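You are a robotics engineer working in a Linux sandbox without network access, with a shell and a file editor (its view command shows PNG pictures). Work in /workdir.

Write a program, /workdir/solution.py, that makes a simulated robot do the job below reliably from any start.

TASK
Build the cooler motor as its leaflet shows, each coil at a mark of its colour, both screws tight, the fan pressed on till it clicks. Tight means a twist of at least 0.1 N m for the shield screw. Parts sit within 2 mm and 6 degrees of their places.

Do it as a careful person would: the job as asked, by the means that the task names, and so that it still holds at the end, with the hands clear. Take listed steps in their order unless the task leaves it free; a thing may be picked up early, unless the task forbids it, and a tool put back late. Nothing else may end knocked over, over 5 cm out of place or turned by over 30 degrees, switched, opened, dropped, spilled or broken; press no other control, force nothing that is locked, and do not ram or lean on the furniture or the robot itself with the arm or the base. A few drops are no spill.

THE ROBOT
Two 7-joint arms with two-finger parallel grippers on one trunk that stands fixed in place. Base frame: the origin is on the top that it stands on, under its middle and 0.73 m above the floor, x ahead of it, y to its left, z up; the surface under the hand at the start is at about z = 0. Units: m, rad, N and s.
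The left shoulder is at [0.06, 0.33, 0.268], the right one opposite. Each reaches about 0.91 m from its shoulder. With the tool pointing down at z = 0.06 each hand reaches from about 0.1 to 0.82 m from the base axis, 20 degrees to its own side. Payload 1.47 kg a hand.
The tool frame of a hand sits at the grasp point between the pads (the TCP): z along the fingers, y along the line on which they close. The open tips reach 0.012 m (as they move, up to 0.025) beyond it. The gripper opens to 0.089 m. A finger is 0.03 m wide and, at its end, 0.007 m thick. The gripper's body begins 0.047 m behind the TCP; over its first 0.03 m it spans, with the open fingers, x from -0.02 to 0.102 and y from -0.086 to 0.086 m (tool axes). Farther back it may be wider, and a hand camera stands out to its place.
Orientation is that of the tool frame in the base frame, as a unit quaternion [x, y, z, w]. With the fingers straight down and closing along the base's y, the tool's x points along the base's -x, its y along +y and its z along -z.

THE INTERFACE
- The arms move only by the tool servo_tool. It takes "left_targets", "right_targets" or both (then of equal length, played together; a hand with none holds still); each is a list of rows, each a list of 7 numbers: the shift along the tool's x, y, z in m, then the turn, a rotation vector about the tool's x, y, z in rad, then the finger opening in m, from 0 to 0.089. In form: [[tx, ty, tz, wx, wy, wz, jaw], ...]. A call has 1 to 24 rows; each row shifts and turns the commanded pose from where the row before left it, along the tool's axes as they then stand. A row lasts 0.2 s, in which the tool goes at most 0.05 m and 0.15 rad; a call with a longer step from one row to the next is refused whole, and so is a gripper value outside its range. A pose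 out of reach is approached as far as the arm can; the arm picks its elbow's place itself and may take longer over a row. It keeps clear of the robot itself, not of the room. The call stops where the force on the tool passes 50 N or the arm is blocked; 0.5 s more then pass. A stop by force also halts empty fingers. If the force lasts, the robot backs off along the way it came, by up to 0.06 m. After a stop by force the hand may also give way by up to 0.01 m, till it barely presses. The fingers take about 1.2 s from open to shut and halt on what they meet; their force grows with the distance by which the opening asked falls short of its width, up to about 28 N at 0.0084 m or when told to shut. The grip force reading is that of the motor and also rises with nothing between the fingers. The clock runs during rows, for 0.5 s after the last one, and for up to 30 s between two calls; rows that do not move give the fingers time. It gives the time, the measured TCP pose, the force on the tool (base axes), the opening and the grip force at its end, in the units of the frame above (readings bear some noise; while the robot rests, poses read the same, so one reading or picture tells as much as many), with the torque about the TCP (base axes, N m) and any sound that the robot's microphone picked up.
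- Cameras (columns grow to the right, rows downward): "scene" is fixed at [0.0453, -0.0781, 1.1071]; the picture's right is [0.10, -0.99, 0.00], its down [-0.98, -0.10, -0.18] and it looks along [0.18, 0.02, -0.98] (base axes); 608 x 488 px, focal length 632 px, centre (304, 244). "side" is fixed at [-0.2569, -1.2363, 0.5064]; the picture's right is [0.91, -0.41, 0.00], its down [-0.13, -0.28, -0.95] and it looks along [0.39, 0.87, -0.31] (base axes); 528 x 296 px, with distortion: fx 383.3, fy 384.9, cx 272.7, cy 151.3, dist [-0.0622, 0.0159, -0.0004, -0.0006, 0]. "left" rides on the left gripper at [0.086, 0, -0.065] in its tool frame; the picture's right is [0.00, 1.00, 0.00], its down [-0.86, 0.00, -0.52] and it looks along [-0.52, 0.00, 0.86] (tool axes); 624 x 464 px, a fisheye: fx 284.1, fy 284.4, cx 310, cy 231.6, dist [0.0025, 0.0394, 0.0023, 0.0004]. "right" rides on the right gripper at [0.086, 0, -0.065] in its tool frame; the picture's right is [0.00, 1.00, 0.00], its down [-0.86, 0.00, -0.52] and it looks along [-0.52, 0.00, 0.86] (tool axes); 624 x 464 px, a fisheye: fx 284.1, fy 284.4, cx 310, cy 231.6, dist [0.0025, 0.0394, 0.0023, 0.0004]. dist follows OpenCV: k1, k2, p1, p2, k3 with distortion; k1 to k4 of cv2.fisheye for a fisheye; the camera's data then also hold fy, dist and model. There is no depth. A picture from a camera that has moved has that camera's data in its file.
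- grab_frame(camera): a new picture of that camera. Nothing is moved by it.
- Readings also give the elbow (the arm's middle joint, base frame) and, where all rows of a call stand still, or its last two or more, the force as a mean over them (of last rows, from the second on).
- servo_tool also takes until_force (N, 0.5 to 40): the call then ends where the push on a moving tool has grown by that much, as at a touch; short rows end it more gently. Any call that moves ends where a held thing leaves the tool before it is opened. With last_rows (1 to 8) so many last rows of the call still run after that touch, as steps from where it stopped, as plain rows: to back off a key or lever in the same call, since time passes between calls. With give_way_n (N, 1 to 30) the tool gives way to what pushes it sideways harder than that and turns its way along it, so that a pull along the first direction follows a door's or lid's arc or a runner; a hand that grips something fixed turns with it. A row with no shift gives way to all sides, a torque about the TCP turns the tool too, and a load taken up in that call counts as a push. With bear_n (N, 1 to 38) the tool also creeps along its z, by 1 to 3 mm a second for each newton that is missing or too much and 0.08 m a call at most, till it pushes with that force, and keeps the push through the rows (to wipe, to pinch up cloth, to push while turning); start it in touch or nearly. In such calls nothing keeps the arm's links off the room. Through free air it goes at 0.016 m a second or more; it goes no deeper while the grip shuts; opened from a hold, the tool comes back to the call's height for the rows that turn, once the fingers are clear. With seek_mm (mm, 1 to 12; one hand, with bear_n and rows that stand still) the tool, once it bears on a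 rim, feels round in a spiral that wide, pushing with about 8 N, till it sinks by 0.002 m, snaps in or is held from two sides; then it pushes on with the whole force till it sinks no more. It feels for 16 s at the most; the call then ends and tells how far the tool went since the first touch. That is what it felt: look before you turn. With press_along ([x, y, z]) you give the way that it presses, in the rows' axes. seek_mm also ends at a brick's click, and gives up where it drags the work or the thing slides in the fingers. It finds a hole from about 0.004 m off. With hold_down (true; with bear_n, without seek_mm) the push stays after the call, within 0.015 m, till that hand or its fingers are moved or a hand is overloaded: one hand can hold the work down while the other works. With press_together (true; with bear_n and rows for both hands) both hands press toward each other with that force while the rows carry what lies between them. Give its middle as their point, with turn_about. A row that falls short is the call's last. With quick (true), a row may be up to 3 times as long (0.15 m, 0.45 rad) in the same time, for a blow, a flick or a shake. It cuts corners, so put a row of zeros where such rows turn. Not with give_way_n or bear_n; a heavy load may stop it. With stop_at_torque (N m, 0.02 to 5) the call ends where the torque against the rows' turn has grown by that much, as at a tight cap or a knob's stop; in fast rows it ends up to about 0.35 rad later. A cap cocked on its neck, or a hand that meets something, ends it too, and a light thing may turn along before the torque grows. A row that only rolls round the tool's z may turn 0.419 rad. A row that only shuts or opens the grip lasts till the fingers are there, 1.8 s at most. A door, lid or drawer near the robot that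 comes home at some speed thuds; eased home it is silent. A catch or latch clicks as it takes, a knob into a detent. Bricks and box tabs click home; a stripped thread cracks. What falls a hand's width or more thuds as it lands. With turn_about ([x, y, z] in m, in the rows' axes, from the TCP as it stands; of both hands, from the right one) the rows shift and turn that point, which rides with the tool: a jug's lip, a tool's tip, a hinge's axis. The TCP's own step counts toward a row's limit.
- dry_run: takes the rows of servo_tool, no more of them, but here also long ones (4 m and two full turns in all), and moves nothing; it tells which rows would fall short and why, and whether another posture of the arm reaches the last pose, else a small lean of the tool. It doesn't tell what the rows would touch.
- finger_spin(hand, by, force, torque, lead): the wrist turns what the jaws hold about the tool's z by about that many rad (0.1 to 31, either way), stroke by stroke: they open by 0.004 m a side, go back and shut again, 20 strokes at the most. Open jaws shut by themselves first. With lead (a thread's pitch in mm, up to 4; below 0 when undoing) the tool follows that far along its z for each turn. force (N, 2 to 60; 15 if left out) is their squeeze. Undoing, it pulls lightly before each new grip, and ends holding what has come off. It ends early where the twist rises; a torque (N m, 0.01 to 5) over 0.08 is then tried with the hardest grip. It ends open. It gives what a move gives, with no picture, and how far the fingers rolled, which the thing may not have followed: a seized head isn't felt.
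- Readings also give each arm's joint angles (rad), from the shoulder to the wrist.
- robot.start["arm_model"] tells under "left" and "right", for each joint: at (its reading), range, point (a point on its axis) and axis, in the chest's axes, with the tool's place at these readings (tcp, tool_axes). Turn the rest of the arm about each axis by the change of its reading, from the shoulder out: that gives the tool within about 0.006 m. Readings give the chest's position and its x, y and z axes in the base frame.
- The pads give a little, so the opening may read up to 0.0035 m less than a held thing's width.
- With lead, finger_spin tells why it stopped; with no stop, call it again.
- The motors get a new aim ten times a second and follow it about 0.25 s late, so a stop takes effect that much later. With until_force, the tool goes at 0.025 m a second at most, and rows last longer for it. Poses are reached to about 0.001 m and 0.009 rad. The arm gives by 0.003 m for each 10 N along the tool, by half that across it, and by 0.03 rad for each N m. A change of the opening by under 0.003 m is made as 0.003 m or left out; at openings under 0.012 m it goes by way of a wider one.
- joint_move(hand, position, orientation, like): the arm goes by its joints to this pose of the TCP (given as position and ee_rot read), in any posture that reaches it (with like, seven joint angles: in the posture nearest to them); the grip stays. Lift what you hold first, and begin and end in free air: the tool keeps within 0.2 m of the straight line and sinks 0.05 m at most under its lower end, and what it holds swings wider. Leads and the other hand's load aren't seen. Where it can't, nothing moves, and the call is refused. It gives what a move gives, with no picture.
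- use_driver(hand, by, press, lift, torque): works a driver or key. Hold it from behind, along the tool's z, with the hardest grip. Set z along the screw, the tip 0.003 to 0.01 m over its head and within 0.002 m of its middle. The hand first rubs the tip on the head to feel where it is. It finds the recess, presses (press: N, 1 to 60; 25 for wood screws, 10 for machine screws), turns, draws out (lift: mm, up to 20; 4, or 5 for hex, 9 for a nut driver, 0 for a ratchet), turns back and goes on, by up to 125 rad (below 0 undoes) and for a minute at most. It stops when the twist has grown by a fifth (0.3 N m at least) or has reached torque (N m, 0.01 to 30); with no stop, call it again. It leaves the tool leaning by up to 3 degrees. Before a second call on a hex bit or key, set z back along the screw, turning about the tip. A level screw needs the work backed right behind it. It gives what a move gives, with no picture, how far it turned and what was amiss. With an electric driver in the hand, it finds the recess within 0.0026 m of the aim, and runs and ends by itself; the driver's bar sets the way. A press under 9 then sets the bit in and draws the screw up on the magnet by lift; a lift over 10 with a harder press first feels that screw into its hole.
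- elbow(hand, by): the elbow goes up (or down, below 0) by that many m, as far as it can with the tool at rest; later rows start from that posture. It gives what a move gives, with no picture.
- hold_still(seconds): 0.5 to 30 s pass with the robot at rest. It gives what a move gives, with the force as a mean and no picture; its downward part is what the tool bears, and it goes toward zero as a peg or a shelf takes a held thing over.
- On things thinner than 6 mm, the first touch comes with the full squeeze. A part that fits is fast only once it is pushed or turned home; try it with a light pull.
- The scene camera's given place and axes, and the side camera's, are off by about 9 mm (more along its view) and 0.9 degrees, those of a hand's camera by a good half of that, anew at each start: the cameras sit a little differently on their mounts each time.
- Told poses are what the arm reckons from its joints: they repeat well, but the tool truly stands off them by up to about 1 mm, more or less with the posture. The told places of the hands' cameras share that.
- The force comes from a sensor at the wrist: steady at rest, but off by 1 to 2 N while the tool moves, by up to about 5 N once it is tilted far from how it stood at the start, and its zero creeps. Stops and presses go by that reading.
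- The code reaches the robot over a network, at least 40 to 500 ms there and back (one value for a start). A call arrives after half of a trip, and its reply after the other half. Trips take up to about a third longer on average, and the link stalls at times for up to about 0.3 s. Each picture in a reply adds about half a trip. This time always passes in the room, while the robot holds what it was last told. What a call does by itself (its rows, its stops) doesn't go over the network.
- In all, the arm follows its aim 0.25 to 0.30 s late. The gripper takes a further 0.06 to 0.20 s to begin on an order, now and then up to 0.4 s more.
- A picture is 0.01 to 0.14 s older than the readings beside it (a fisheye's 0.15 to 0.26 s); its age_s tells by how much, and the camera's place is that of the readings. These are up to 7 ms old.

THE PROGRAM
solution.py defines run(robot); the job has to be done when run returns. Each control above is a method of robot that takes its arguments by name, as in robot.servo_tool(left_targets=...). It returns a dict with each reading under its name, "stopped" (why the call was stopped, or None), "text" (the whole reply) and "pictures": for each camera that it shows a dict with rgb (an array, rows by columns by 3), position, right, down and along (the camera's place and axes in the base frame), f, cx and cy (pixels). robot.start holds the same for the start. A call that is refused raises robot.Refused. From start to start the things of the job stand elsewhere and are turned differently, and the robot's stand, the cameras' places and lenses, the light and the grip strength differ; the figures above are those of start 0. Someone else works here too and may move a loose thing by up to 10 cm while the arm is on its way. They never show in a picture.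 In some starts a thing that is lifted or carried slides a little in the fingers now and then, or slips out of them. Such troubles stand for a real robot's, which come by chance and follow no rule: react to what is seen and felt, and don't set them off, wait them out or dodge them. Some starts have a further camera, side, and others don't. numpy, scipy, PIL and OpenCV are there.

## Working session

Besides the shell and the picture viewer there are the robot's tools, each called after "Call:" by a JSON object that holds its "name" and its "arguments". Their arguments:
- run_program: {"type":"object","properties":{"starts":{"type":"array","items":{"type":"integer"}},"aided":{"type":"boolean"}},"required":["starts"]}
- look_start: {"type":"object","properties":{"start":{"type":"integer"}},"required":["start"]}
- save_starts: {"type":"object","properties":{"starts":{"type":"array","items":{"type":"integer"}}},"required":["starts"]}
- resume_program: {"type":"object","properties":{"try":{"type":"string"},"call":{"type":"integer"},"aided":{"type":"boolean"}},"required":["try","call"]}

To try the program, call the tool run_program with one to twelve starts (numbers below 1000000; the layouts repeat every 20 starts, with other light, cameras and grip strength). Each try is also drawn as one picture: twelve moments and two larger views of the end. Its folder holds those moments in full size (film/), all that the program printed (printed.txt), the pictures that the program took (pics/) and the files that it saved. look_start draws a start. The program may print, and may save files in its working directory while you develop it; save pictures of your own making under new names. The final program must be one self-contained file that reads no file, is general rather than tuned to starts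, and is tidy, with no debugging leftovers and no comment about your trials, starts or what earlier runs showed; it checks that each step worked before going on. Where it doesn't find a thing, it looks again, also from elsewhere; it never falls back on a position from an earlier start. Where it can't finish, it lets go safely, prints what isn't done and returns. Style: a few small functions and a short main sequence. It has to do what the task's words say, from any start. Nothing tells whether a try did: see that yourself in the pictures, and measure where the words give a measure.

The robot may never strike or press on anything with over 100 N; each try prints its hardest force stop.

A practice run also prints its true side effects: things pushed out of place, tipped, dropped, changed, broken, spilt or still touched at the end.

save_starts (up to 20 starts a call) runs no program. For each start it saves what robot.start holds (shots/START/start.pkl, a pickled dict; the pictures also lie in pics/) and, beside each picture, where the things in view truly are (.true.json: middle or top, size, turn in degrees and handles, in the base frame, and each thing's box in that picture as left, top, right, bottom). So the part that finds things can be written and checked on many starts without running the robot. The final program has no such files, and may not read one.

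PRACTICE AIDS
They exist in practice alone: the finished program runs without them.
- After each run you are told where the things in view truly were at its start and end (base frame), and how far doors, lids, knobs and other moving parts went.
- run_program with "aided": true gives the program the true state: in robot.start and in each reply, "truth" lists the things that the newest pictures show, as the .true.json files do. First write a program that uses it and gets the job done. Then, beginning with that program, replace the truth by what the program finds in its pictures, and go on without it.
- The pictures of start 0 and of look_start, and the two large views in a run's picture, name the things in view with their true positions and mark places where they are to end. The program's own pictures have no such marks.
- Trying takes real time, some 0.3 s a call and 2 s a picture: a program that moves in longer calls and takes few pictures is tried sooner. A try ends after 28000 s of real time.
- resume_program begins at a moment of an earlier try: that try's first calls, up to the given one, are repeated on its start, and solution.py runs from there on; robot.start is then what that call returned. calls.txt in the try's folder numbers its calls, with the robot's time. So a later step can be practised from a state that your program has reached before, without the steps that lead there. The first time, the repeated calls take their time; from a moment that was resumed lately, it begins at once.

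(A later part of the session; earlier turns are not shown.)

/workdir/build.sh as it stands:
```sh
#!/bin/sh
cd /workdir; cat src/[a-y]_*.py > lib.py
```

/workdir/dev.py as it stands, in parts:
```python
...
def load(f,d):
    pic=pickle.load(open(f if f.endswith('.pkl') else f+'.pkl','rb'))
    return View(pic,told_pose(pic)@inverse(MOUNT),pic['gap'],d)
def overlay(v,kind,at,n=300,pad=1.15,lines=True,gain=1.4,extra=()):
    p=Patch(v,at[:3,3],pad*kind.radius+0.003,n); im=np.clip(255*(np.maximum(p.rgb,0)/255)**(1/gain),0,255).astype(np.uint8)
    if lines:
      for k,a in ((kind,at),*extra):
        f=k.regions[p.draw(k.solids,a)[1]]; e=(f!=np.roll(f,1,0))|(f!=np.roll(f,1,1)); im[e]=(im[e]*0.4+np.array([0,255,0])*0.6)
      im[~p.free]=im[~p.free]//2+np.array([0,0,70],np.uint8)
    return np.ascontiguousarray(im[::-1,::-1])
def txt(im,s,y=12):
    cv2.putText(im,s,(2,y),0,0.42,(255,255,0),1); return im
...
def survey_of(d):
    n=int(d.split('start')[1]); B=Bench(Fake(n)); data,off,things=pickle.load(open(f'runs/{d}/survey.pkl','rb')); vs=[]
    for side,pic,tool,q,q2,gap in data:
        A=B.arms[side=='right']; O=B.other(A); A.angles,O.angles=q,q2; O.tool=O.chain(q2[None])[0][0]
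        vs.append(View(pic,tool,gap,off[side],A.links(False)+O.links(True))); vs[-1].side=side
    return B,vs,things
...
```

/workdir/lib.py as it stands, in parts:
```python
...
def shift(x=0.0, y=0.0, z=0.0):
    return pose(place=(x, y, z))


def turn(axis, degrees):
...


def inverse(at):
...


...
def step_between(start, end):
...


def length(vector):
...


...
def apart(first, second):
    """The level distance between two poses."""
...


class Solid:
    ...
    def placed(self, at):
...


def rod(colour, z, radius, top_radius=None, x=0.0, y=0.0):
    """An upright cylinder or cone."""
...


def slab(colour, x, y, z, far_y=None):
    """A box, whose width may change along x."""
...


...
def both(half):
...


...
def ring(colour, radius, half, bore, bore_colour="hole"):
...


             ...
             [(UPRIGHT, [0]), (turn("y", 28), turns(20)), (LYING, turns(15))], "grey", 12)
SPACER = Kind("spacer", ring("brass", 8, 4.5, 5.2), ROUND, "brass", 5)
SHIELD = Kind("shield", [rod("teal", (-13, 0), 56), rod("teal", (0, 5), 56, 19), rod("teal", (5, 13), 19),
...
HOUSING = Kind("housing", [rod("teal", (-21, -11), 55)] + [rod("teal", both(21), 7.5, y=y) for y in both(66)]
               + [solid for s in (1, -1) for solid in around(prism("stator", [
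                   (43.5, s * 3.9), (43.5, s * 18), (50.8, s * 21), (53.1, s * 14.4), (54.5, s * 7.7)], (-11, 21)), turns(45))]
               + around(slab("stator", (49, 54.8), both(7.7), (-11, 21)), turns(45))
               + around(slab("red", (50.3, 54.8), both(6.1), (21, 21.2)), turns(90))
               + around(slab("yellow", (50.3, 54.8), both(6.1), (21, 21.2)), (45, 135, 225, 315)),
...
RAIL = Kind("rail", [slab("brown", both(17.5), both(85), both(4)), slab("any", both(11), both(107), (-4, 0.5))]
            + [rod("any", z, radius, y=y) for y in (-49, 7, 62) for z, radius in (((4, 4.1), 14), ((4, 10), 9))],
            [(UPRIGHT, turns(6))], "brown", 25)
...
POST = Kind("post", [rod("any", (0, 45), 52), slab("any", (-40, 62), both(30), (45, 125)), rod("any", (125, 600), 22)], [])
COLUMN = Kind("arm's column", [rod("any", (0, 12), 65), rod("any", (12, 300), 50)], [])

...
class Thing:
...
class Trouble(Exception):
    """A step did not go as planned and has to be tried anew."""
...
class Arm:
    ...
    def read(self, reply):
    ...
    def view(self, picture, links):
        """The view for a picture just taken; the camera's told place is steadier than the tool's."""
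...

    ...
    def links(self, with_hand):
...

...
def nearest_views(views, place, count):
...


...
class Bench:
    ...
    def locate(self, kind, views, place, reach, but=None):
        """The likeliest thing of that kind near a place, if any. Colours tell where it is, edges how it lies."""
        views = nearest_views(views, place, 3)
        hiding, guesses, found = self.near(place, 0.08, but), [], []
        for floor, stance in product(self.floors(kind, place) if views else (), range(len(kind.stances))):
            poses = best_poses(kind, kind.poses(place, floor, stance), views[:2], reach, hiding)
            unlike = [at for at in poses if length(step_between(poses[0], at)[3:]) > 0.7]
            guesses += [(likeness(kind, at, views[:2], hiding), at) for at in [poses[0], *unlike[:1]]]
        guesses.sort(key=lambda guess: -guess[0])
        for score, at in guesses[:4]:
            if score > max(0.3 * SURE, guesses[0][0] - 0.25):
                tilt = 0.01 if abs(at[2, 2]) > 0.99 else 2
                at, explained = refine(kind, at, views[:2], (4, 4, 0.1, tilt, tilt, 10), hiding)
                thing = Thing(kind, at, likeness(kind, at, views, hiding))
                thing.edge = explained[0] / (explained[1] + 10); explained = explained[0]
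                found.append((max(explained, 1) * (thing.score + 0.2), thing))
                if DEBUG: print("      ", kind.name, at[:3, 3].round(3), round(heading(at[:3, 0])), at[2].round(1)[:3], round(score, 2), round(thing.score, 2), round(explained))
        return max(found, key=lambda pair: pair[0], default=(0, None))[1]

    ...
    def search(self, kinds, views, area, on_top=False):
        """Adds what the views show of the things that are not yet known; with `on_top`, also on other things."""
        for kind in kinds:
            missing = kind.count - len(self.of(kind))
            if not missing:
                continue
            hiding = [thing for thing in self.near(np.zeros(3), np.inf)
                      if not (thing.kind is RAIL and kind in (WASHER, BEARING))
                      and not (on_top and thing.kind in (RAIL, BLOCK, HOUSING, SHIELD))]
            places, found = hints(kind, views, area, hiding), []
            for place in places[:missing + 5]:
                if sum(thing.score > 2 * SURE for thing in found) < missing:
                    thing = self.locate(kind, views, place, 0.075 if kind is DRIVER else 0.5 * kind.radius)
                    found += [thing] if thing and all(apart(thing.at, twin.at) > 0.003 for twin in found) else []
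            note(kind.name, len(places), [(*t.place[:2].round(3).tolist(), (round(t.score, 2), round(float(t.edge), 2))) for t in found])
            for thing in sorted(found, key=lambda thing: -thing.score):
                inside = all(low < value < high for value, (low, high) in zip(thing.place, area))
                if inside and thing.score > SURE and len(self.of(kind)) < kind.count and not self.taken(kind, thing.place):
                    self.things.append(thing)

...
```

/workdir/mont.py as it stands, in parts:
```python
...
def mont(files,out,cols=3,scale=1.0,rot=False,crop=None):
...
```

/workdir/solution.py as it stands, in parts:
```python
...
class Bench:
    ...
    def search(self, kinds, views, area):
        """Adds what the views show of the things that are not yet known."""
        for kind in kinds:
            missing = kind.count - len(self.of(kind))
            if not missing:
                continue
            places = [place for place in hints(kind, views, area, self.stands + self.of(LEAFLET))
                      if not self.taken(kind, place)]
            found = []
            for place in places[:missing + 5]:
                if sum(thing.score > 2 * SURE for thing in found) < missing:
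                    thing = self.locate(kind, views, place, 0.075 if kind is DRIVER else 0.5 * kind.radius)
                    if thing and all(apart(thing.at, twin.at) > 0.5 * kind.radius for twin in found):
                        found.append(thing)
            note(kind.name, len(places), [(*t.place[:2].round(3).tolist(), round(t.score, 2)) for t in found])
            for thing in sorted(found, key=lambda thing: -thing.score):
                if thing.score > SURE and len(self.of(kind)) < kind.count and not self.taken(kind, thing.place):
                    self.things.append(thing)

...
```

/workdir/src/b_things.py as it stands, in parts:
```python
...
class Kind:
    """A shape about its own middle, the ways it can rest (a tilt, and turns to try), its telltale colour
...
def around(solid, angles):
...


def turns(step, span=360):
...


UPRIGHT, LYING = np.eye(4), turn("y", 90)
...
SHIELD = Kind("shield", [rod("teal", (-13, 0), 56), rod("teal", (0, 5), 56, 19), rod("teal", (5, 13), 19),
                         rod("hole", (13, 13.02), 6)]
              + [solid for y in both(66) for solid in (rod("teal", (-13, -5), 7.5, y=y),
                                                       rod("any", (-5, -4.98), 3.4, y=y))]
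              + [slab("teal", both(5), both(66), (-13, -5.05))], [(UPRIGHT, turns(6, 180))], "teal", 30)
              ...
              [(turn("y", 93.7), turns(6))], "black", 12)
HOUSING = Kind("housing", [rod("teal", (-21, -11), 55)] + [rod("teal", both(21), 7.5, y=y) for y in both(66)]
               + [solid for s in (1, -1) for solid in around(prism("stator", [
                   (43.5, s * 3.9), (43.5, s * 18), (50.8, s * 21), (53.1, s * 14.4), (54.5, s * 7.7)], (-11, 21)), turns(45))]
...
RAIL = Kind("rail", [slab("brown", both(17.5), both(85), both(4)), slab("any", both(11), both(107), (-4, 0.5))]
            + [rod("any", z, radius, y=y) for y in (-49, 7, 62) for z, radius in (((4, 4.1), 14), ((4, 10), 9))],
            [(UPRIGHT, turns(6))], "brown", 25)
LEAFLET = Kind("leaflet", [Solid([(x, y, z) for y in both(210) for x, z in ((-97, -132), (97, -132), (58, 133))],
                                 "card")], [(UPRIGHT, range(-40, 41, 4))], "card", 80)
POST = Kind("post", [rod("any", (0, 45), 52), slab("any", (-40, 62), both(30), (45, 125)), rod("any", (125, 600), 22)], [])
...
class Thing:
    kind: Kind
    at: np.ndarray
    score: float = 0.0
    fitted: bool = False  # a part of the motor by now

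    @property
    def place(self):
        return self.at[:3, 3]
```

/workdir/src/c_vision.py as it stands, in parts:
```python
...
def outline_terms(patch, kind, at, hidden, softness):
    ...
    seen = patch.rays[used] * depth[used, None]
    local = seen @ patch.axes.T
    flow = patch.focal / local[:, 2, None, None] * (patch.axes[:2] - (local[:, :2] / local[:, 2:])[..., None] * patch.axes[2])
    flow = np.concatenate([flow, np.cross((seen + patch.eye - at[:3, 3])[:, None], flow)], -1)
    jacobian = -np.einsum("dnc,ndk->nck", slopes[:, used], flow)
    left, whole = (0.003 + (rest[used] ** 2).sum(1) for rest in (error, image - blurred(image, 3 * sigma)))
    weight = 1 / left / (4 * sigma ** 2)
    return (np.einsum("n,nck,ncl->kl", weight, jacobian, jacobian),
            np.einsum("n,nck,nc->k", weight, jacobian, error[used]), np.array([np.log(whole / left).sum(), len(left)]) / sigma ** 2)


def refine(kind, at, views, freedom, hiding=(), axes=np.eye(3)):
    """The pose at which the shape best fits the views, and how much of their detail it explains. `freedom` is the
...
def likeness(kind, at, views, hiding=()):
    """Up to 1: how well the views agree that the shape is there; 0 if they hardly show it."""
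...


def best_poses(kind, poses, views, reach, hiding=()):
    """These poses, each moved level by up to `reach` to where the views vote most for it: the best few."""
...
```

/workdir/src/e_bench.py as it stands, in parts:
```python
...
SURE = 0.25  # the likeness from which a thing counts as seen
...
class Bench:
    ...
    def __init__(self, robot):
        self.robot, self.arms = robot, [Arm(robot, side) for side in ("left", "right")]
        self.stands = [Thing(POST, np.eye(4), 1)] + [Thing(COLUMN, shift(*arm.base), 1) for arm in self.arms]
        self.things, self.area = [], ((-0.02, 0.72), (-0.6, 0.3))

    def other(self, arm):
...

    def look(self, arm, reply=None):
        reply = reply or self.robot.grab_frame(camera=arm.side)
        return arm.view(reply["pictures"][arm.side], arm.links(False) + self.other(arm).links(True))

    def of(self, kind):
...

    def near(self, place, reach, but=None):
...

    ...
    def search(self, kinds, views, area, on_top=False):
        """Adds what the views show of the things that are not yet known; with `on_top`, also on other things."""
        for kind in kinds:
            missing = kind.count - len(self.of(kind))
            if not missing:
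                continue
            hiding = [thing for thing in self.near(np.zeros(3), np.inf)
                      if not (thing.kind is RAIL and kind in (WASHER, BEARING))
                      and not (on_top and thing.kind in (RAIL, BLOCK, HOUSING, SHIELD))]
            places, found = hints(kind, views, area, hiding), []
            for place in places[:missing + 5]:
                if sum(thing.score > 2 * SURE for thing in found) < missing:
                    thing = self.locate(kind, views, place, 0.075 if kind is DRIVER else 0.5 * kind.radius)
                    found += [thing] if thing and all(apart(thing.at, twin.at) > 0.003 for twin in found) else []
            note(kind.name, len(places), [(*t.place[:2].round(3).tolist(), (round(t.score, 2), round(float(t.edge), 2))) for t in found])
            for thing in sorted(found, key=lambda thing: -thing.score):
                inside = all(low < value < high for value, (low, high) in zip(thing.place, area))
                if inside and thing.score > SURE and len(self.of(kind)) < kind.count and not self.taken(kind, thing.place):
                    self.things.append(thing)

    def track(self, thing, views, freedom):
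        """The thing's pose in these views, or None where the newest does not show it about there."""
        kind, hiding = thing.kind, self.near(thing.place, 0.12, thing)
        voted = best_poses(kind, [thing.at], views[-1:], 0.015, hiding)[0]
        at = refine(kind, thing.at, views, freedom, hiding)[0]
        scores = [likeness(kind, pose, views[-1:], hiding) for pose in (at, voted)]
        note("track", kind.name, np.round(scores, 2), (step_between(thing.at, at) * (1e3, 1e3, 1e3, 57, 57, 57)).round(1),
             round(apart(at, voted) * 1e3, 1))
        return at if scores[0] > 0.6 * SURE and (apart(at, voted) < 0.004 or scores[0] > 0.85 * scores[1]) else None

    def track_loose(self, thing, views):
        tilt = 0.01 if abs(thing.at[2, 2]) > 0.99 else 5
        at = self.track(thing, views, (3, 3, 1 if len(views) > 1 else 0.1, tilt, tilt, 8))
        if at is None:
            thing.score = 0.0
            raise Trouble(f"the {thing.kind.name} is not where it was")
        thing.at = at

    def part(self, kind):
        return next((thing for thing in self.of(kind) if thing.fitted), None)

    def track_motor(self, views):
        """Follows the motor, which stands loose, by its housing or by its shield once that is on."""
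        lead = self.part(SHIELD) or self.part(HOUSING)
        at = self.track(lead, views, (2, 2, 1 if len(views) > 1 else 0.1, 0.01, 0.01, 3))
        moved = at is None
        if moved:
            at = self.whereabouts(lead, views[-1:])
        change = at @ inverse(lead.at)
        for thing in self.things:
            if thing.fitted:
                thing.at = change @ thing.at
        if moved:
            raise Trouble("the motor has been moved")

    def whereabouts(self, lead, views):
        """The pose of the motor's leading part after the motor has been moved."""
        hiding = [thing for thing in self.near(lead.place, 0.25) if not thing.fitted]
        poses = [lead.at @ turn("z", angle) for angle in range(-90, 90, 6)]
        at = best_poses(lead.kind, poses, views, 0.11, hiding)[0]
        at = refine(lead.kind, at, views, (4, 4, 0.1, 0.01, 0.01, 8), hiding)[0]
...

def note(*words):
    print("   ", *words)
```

```bash
cd /workdir && python - <<'E'
s=open('src/c_vision.py').read()
s=s.replace('''np.array([np.log(whole / left).sum(), len(left)]) / sigma ** 2)''','''np.log(whole / left).sum() / sigma ** 2)''')
open('src/c_vision.py','w').write(s)
s=open('src/e_bench.py').read()
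s=s.replace('''                thing.edge = explained[0] / (explained[1] + 10); explained = explained[0]
''','')
s=s.replace('''(round(t.score, 2), round(float(t.edge), 2))) for t in found''','''round(t.score, 2)) for t in found''')
open('src/e_bench.py','w').write(s)
s=open('src/b_things.py').read()
s=s.replace('ring("brass", 8, 4.5, 5.2)','ring("brass", 8, 4.5, 5.2, "any")')
s=s.replace('''[rod("any", (0, 12), 65), rod("any", (12, 300), 50)]''','''[rod("any", (0, 12), 65), rod("any", (12, 300), 50),
                               rod("any", (0, 40), 35, x=-75)]''')
open('src/b_things.py','w').write(s)
E
./build.sh; cat > t20.py <<'E'
from dev import *
import lib
lib.DEBUG=True
ims=[]
for d in ('020_start13','020_start16'):
    B,vs,th=survey_of(d); H=th[0][1][:3,3]; B.things=[Thing(HOUSING,th[0][1],1,True)]
    p=np.array([H[0]-.115,H[1]-.245,.004])
    t=B.locate(RAIL,vs[2:],p,.05)
    for v in nearest_views(vs[2:],p,3):
        ims.append(txt(overlay(v,RAIL,t.at,400,1.2),f'{likeness(RAIL,t.at,[v]):.2f} d{length(v.eye-p):.2f}'))
mont(ims,'v/a.jpg',3)
E
OMP_NUM_THREADS=1 python t20.py
```

```text
       rail [ 0.239 -0.537  0.004] 0 [-0. -0.  1.] 0.42 0.24 1994
       rail [ 0.238 -0.528  0.004] -180 [0. 0. 1.] 0.26 0.13 1433
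       rail [ 0.239 -0.335  0.004] -1 [0. 0. 1.] 0.38 0.38 1769
       rail [ 0.239 -0.329  0.004] 179 [0. 0. 1.] 0.24 0.3 1088
```

View /workdir/v/a.jpg

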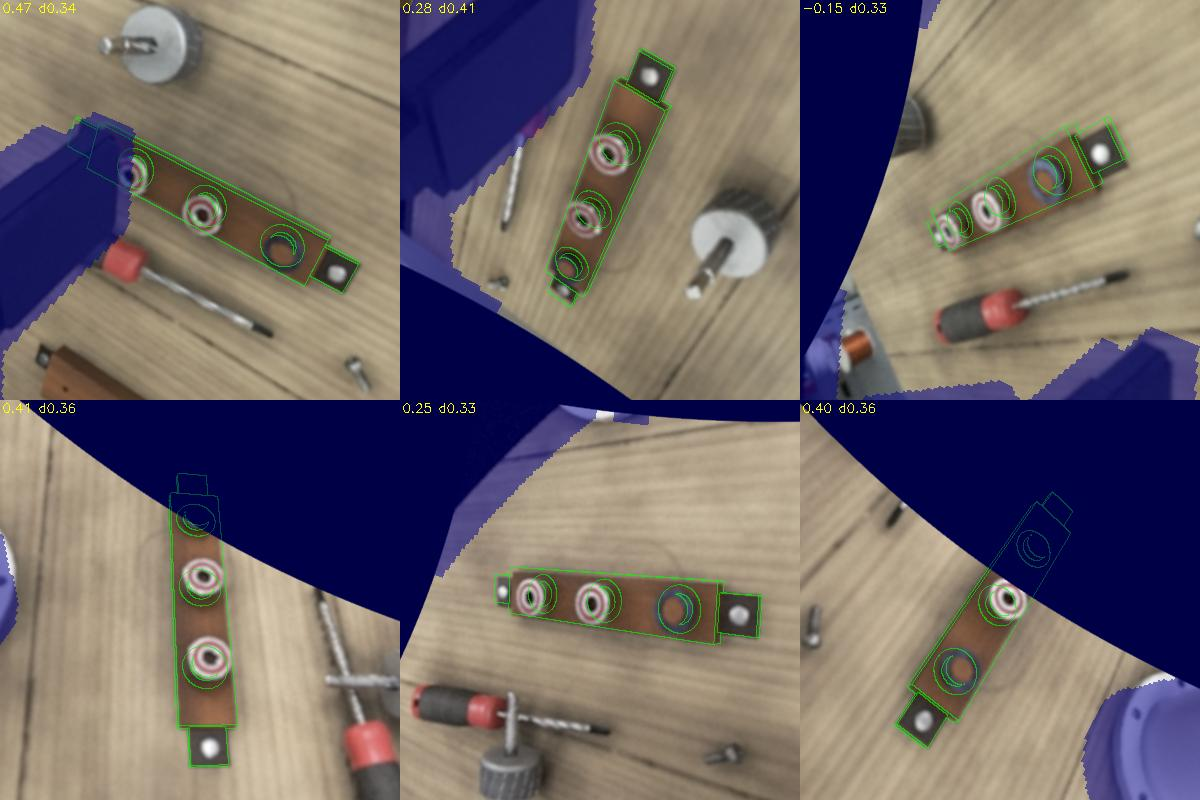

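```bash
cd /workdir && python - <<'E'
s=open('src/b_things.py').read()
s=s.replace('''            + [rod("any", z, radius, y=y) for y in (-49, 7, 62) for z, radius in (((4, 4.1), 14), ((4, 10), 9))],''',
'''            + [solid for y in (-49, 7, 62) for solid in (slab("any", both(17), (y - 19, y + 19), (4, 4.1)),
                                                         rod("any", (4, 10), 9, y=y))],''')
s=s.replace('''HOUSING = Kind("housing", [rod("teal", (-21, -11), 55)] + [rod("teal", both(21), 7.5, y=y) for y in both(66)]
''','''HOUSING = Kind("housing", [rod("teal", (-21, -16), 55)] + [rod("teal", both(21), 7.5, y=y) for y in both(66)]
               + around(slab("teal", (13.6, 50), both(5.7), (-16, -11), both(20.8)), turns(45))
''')
s=s.replace('''                                 "card")], [(UPRIGHT''','''                                 "card"), slab("any", both(105), both(215), (-132, -131))], [(UPRIGHT''')
s=s.replace('''    fitted: bool = False  # a part of the motor by now
''','''    fitted: bool = False  # a part of the motor by now
    tried: tuple = ()  # tool poses from which it was reached for
''')
open('src/b_things.py','w').write(s)

s=open('src/e_bench.py').read()
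a=s.index('    def track(self, thing'); b=s.index('def note(')
s=s[:a]+'''    def track(self, thing, views, freedom):
        """The thing's pose in these views, or None where the newest does not show it about there."""
        kind, hiding = thing.kind, self.near(thing.place, 0.12, thing)
        at = refine(kind, thing.at, views, freedom, hiding)[0]
        voted = best_poses(kind, [at], views[-1:], 0.015, hiding)[0]
        scores = [likeness(kind, guess, views[-1:], hiding) for guess in (at, voted)]
        note("track", kind.name, np.round(scores, 2), (step_between(thing.at, at) * (1e3, 1e3, 1e3, 57, 57, 57)).round(1),
             round(apart(at, voted) * 1e3, 1))
        return at if scores[0] > 0.4 * SURE and (apart(at, voted) < 0.004 or scores[0] > 0.85 * scores[1]) else None

    def confirm(self, thing, views):
        """Measures a loose thing afresh from near by."""
        found = self.locate(thing.kind, views, thing.place, 0.012, thing)
        if not found or found.score < 0.8 * SURE or self.locate_newest(found, views, thing) < 0.4 * SURE:
            self.lose(thing)
            raise Trouble(f"the {thing.kind.name} is not where it was")
        at = nearest_twin(thing.kind, found.at, thing.at)
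        step, thing.at, thing.score = step_between(thing.at, at), at, found.score
        note("confirm", thing.kind.name, round(found.score, 2), (step * (1e3, 1e3, 1e3, 57, 57, 57)).round(1))
        if length(step[3:]) > 0.4:
            raise Trouble(f"the {thing.kind.name} lies otherwise than it seemed")

    def locate_newest(self, found, views, but):
        return likeness(found.kind, found.at, views[-1:], self.near(found.place, 0.08, but))

    def lose(self, thing):
        thing.score, thing.fitted = 0.0, False
        self.mistakes.append(thing)

    def part(self, kind):
        return next((thing for thing in self.of(kind) if thing.fitted), None)

    @property
    def lead(self):
        """The part by which the motor is best seen."""
        return self.part(SHIELD) or self.part(HOUSING)

    @property
    def motor(self):
        """The motor's pose on the bench's top."""
        return shift(z=-self.lead.place[2]) @ self.lead.at

    def track_motor(self, views):
        """Follows the motor, which stands loose."""
        lead = self.lead
        at = self.track(lead, views, (2, 2, 1 if len(views) > 1 else 0.1, 0.01, 0.01, 3))
        moved = at is None
        if moved:
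            at = self.whereabouts(lead, views[-1:])
        change = shift(z=lead.place[2] - at[2, 3]) @ at @ inverse(lead.at)
        for thing in self.things:
            if thing.fitted:
                thing.at = change @ thing.at
        if moved:
            raise Trouble("the motor is not where it was")

    def whereabouts(self, lead, views):
        """The pose of the motor's leading part after the motor has been moved."""
        hiding = [thing for thing in self.near(lead.place, 0.25) if not thing.fitted]
        poses = [lead.at @ turn("z", angle) for angle in range(-90, 90, 6)]
        at = best_poses(lead.kind, poses, views, 0.11, hiding)[0]
        at = refine(lead.kind, at, views, (4, 4, 0.1, 0.01, 0.01, 8), hiding)[0]
        return at if likeness(lead.kind, at, views, hiding) > 0.5 * SURE else lead.at


'''+s[b:]
s=s.replace('''        self.things, self.area = [], ((-0.02, 0.72), (-0.6, 0.3))''','''        self.things, self.mistakes, self.area = [], [], ((-0.02, 0.72), (-0.6, 0.3))''')
s=s.replace('''        return arm.view(reply["pictures"][arm.side], arm.links(False) + self.other(arm).links(True))''',
'''        load = [solid.placed(arm.held.at) for solid in arm.held.kind.solids] if arm.held else []
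        return arm.view(reply["pictures"][arm.side], load + arm.links(False) + self.other(arm).links(True))''')
s=s.replace('''            for place in places[:missing + 5]:''','''            for place in places[:missing + 9]:''')
s=s.replace('''                    found += [thing] if thing and all(apart(thing.at, twin.at) > 0.003 for twin in found) else []
''','''                    if thing and all(apart(thing.at, other.at) > 0.003 for other in found):
                        thing.score *= 0.6 ** sum(old.kind is kind and apart(old.at, thing.at) < 0.01 for old in self.mistakes)
                        found.append(thing)
''')
open('src/e_bench.py','w').write(s)
E
grep -n "class Kind" -A 12 src/b_things.py | head -30; cat runs/019_start2/printed.txt | head -30; python - <<'E'
import pickle
s=pickle.load(open('/workdir/shots/2/start.pkl','rb')); print([k for k in s])
E
```

```text
6:class Kind:
7-    """A shape about its own middle, the ways it can rest (a tilt, and turns to try), its telltale colour
8-    and the size of the spot that has it, and how many of it there are."""
9-    name: str
10-    solids: list
11-    stances: list
12-    key: str = "any"
13-    spot: float = 8
14-    count: int = 1
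15-
16-    def __post_init__(self):
17-        self.corners = np.concatenate([solid.corners for solid in self.solids])
18-        self.radius = np.linalg.norm(self.corners, axis=1).max()
whole [ -3.8987  -6.3366 184.0477]
tip [ -5.1127  -6.6337 184.0483] head [354.9065  76.4092  60.    ]
aimed [353.8965  77.2709  66.1627]
631.0 ['turned: 9.495'] [-0.0006  0.034  -0.9994] 175.1884983689345 [0.3585 0.0765 0.0666]
   TRUE shield screw [0.355, -0.056, 0.048] -116.0 0 [0.036, 0.06]
   TRUE shield screw [0.355, 0.076, 0.047] -93.0 0 [0.035, 0.059]
   TRUE red cross screwdriver [0.355, 0.082, 0.166] 84.0 86 [0.063, 0.269]
691.1 ['turned: 21.118'] [ 0.0073  0.0288 -0.9996] -169.21602407551077 [0.3597 0.0767 0.0634]
   TRUE shield screw [0.355, -0.056, 0.048] -116.0 0 [0.036, 0.06]
   TRUE shield screw [0.355, 0.076, 0.043] 141.0 0 [0.031, 0.055]
   TRUE red cross screwdriver [0.352, 0.082, 0.162] 88.0 86 [0.059, 0.265]
744.7 ['turned: 8.447'] [ 0.0066  0.0178 -0.9998] 176.4424114993186 [0.3588 0.07   0.0668]
   TRUE shield screw [0.355, -0.056, 0.048] -116.0 0 [0.036, 0.06]
   TRUE shield screw [0.355, 0.076, 0.042] 55.0 0 [0.03, 0.054]
   TRUE red cross screwdriver [0.353, 0.079, 0.16] 87.0 86 [0.057, 0.263]
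754.6 ['turned: 0.908', 'stopped: the twist has grown'] [-0.0034  0.0064 -1.    ] -56.3065500447405 [0.3578 0.0841 0.0611]
   TRUE shield screw [0.355, -0.056, 0.048] -116.0 0 [0.036, 0.06]
   TRUE shield screw [0.355, 0.076, 0.042] 39.0 0 [0.03, 0.054]
   TRUE red cross screwdriver [0.353, 0.073, 0.153] -148.0 87 [0.051, 0.256]
whole [  3.613   -0.3484 184.5763]
tip [  1.5554  -0.6062 184.5762] head [355.1951 -55.6577  60.    ]
aimed [355.7727 -55.8219  67.578 ]
800.2 ['turned: 1.937', 'stopped: the bit has slid off the head'] [ 0.021  -0.0346 -0.9992] -3.18897720955525 [ 0.3677 -0.0653  0.0647]
   TRUE shield screw [0.355, -0.056, 0.048] 90.0 0 [0.036, 0.06]
   TRUE shield screw [0.355, 0.076, 0.042] 39.0 0 [0.03, 0.054]
   TRUE red cross screwdriver [0.365, -0.065, 0.158] -66.0 86 [0.054, 0.261]
['stopped', 'text', 't', 'left_position', 'left_ee_rot', 'left_ft_force', 'left_moment', 'left_finger_gap', 'left_finger_force', 'left_joint angles', 'left_elbow', 'right_position', 'right_ee_rot', 'right_ft_force', 'right_moment', 'right_finger_gap', 'right_finger_force', 'right_joint angles', 'right_elbow', 'chest position', 'chest axes', 'pictures', 'arm_model']
```

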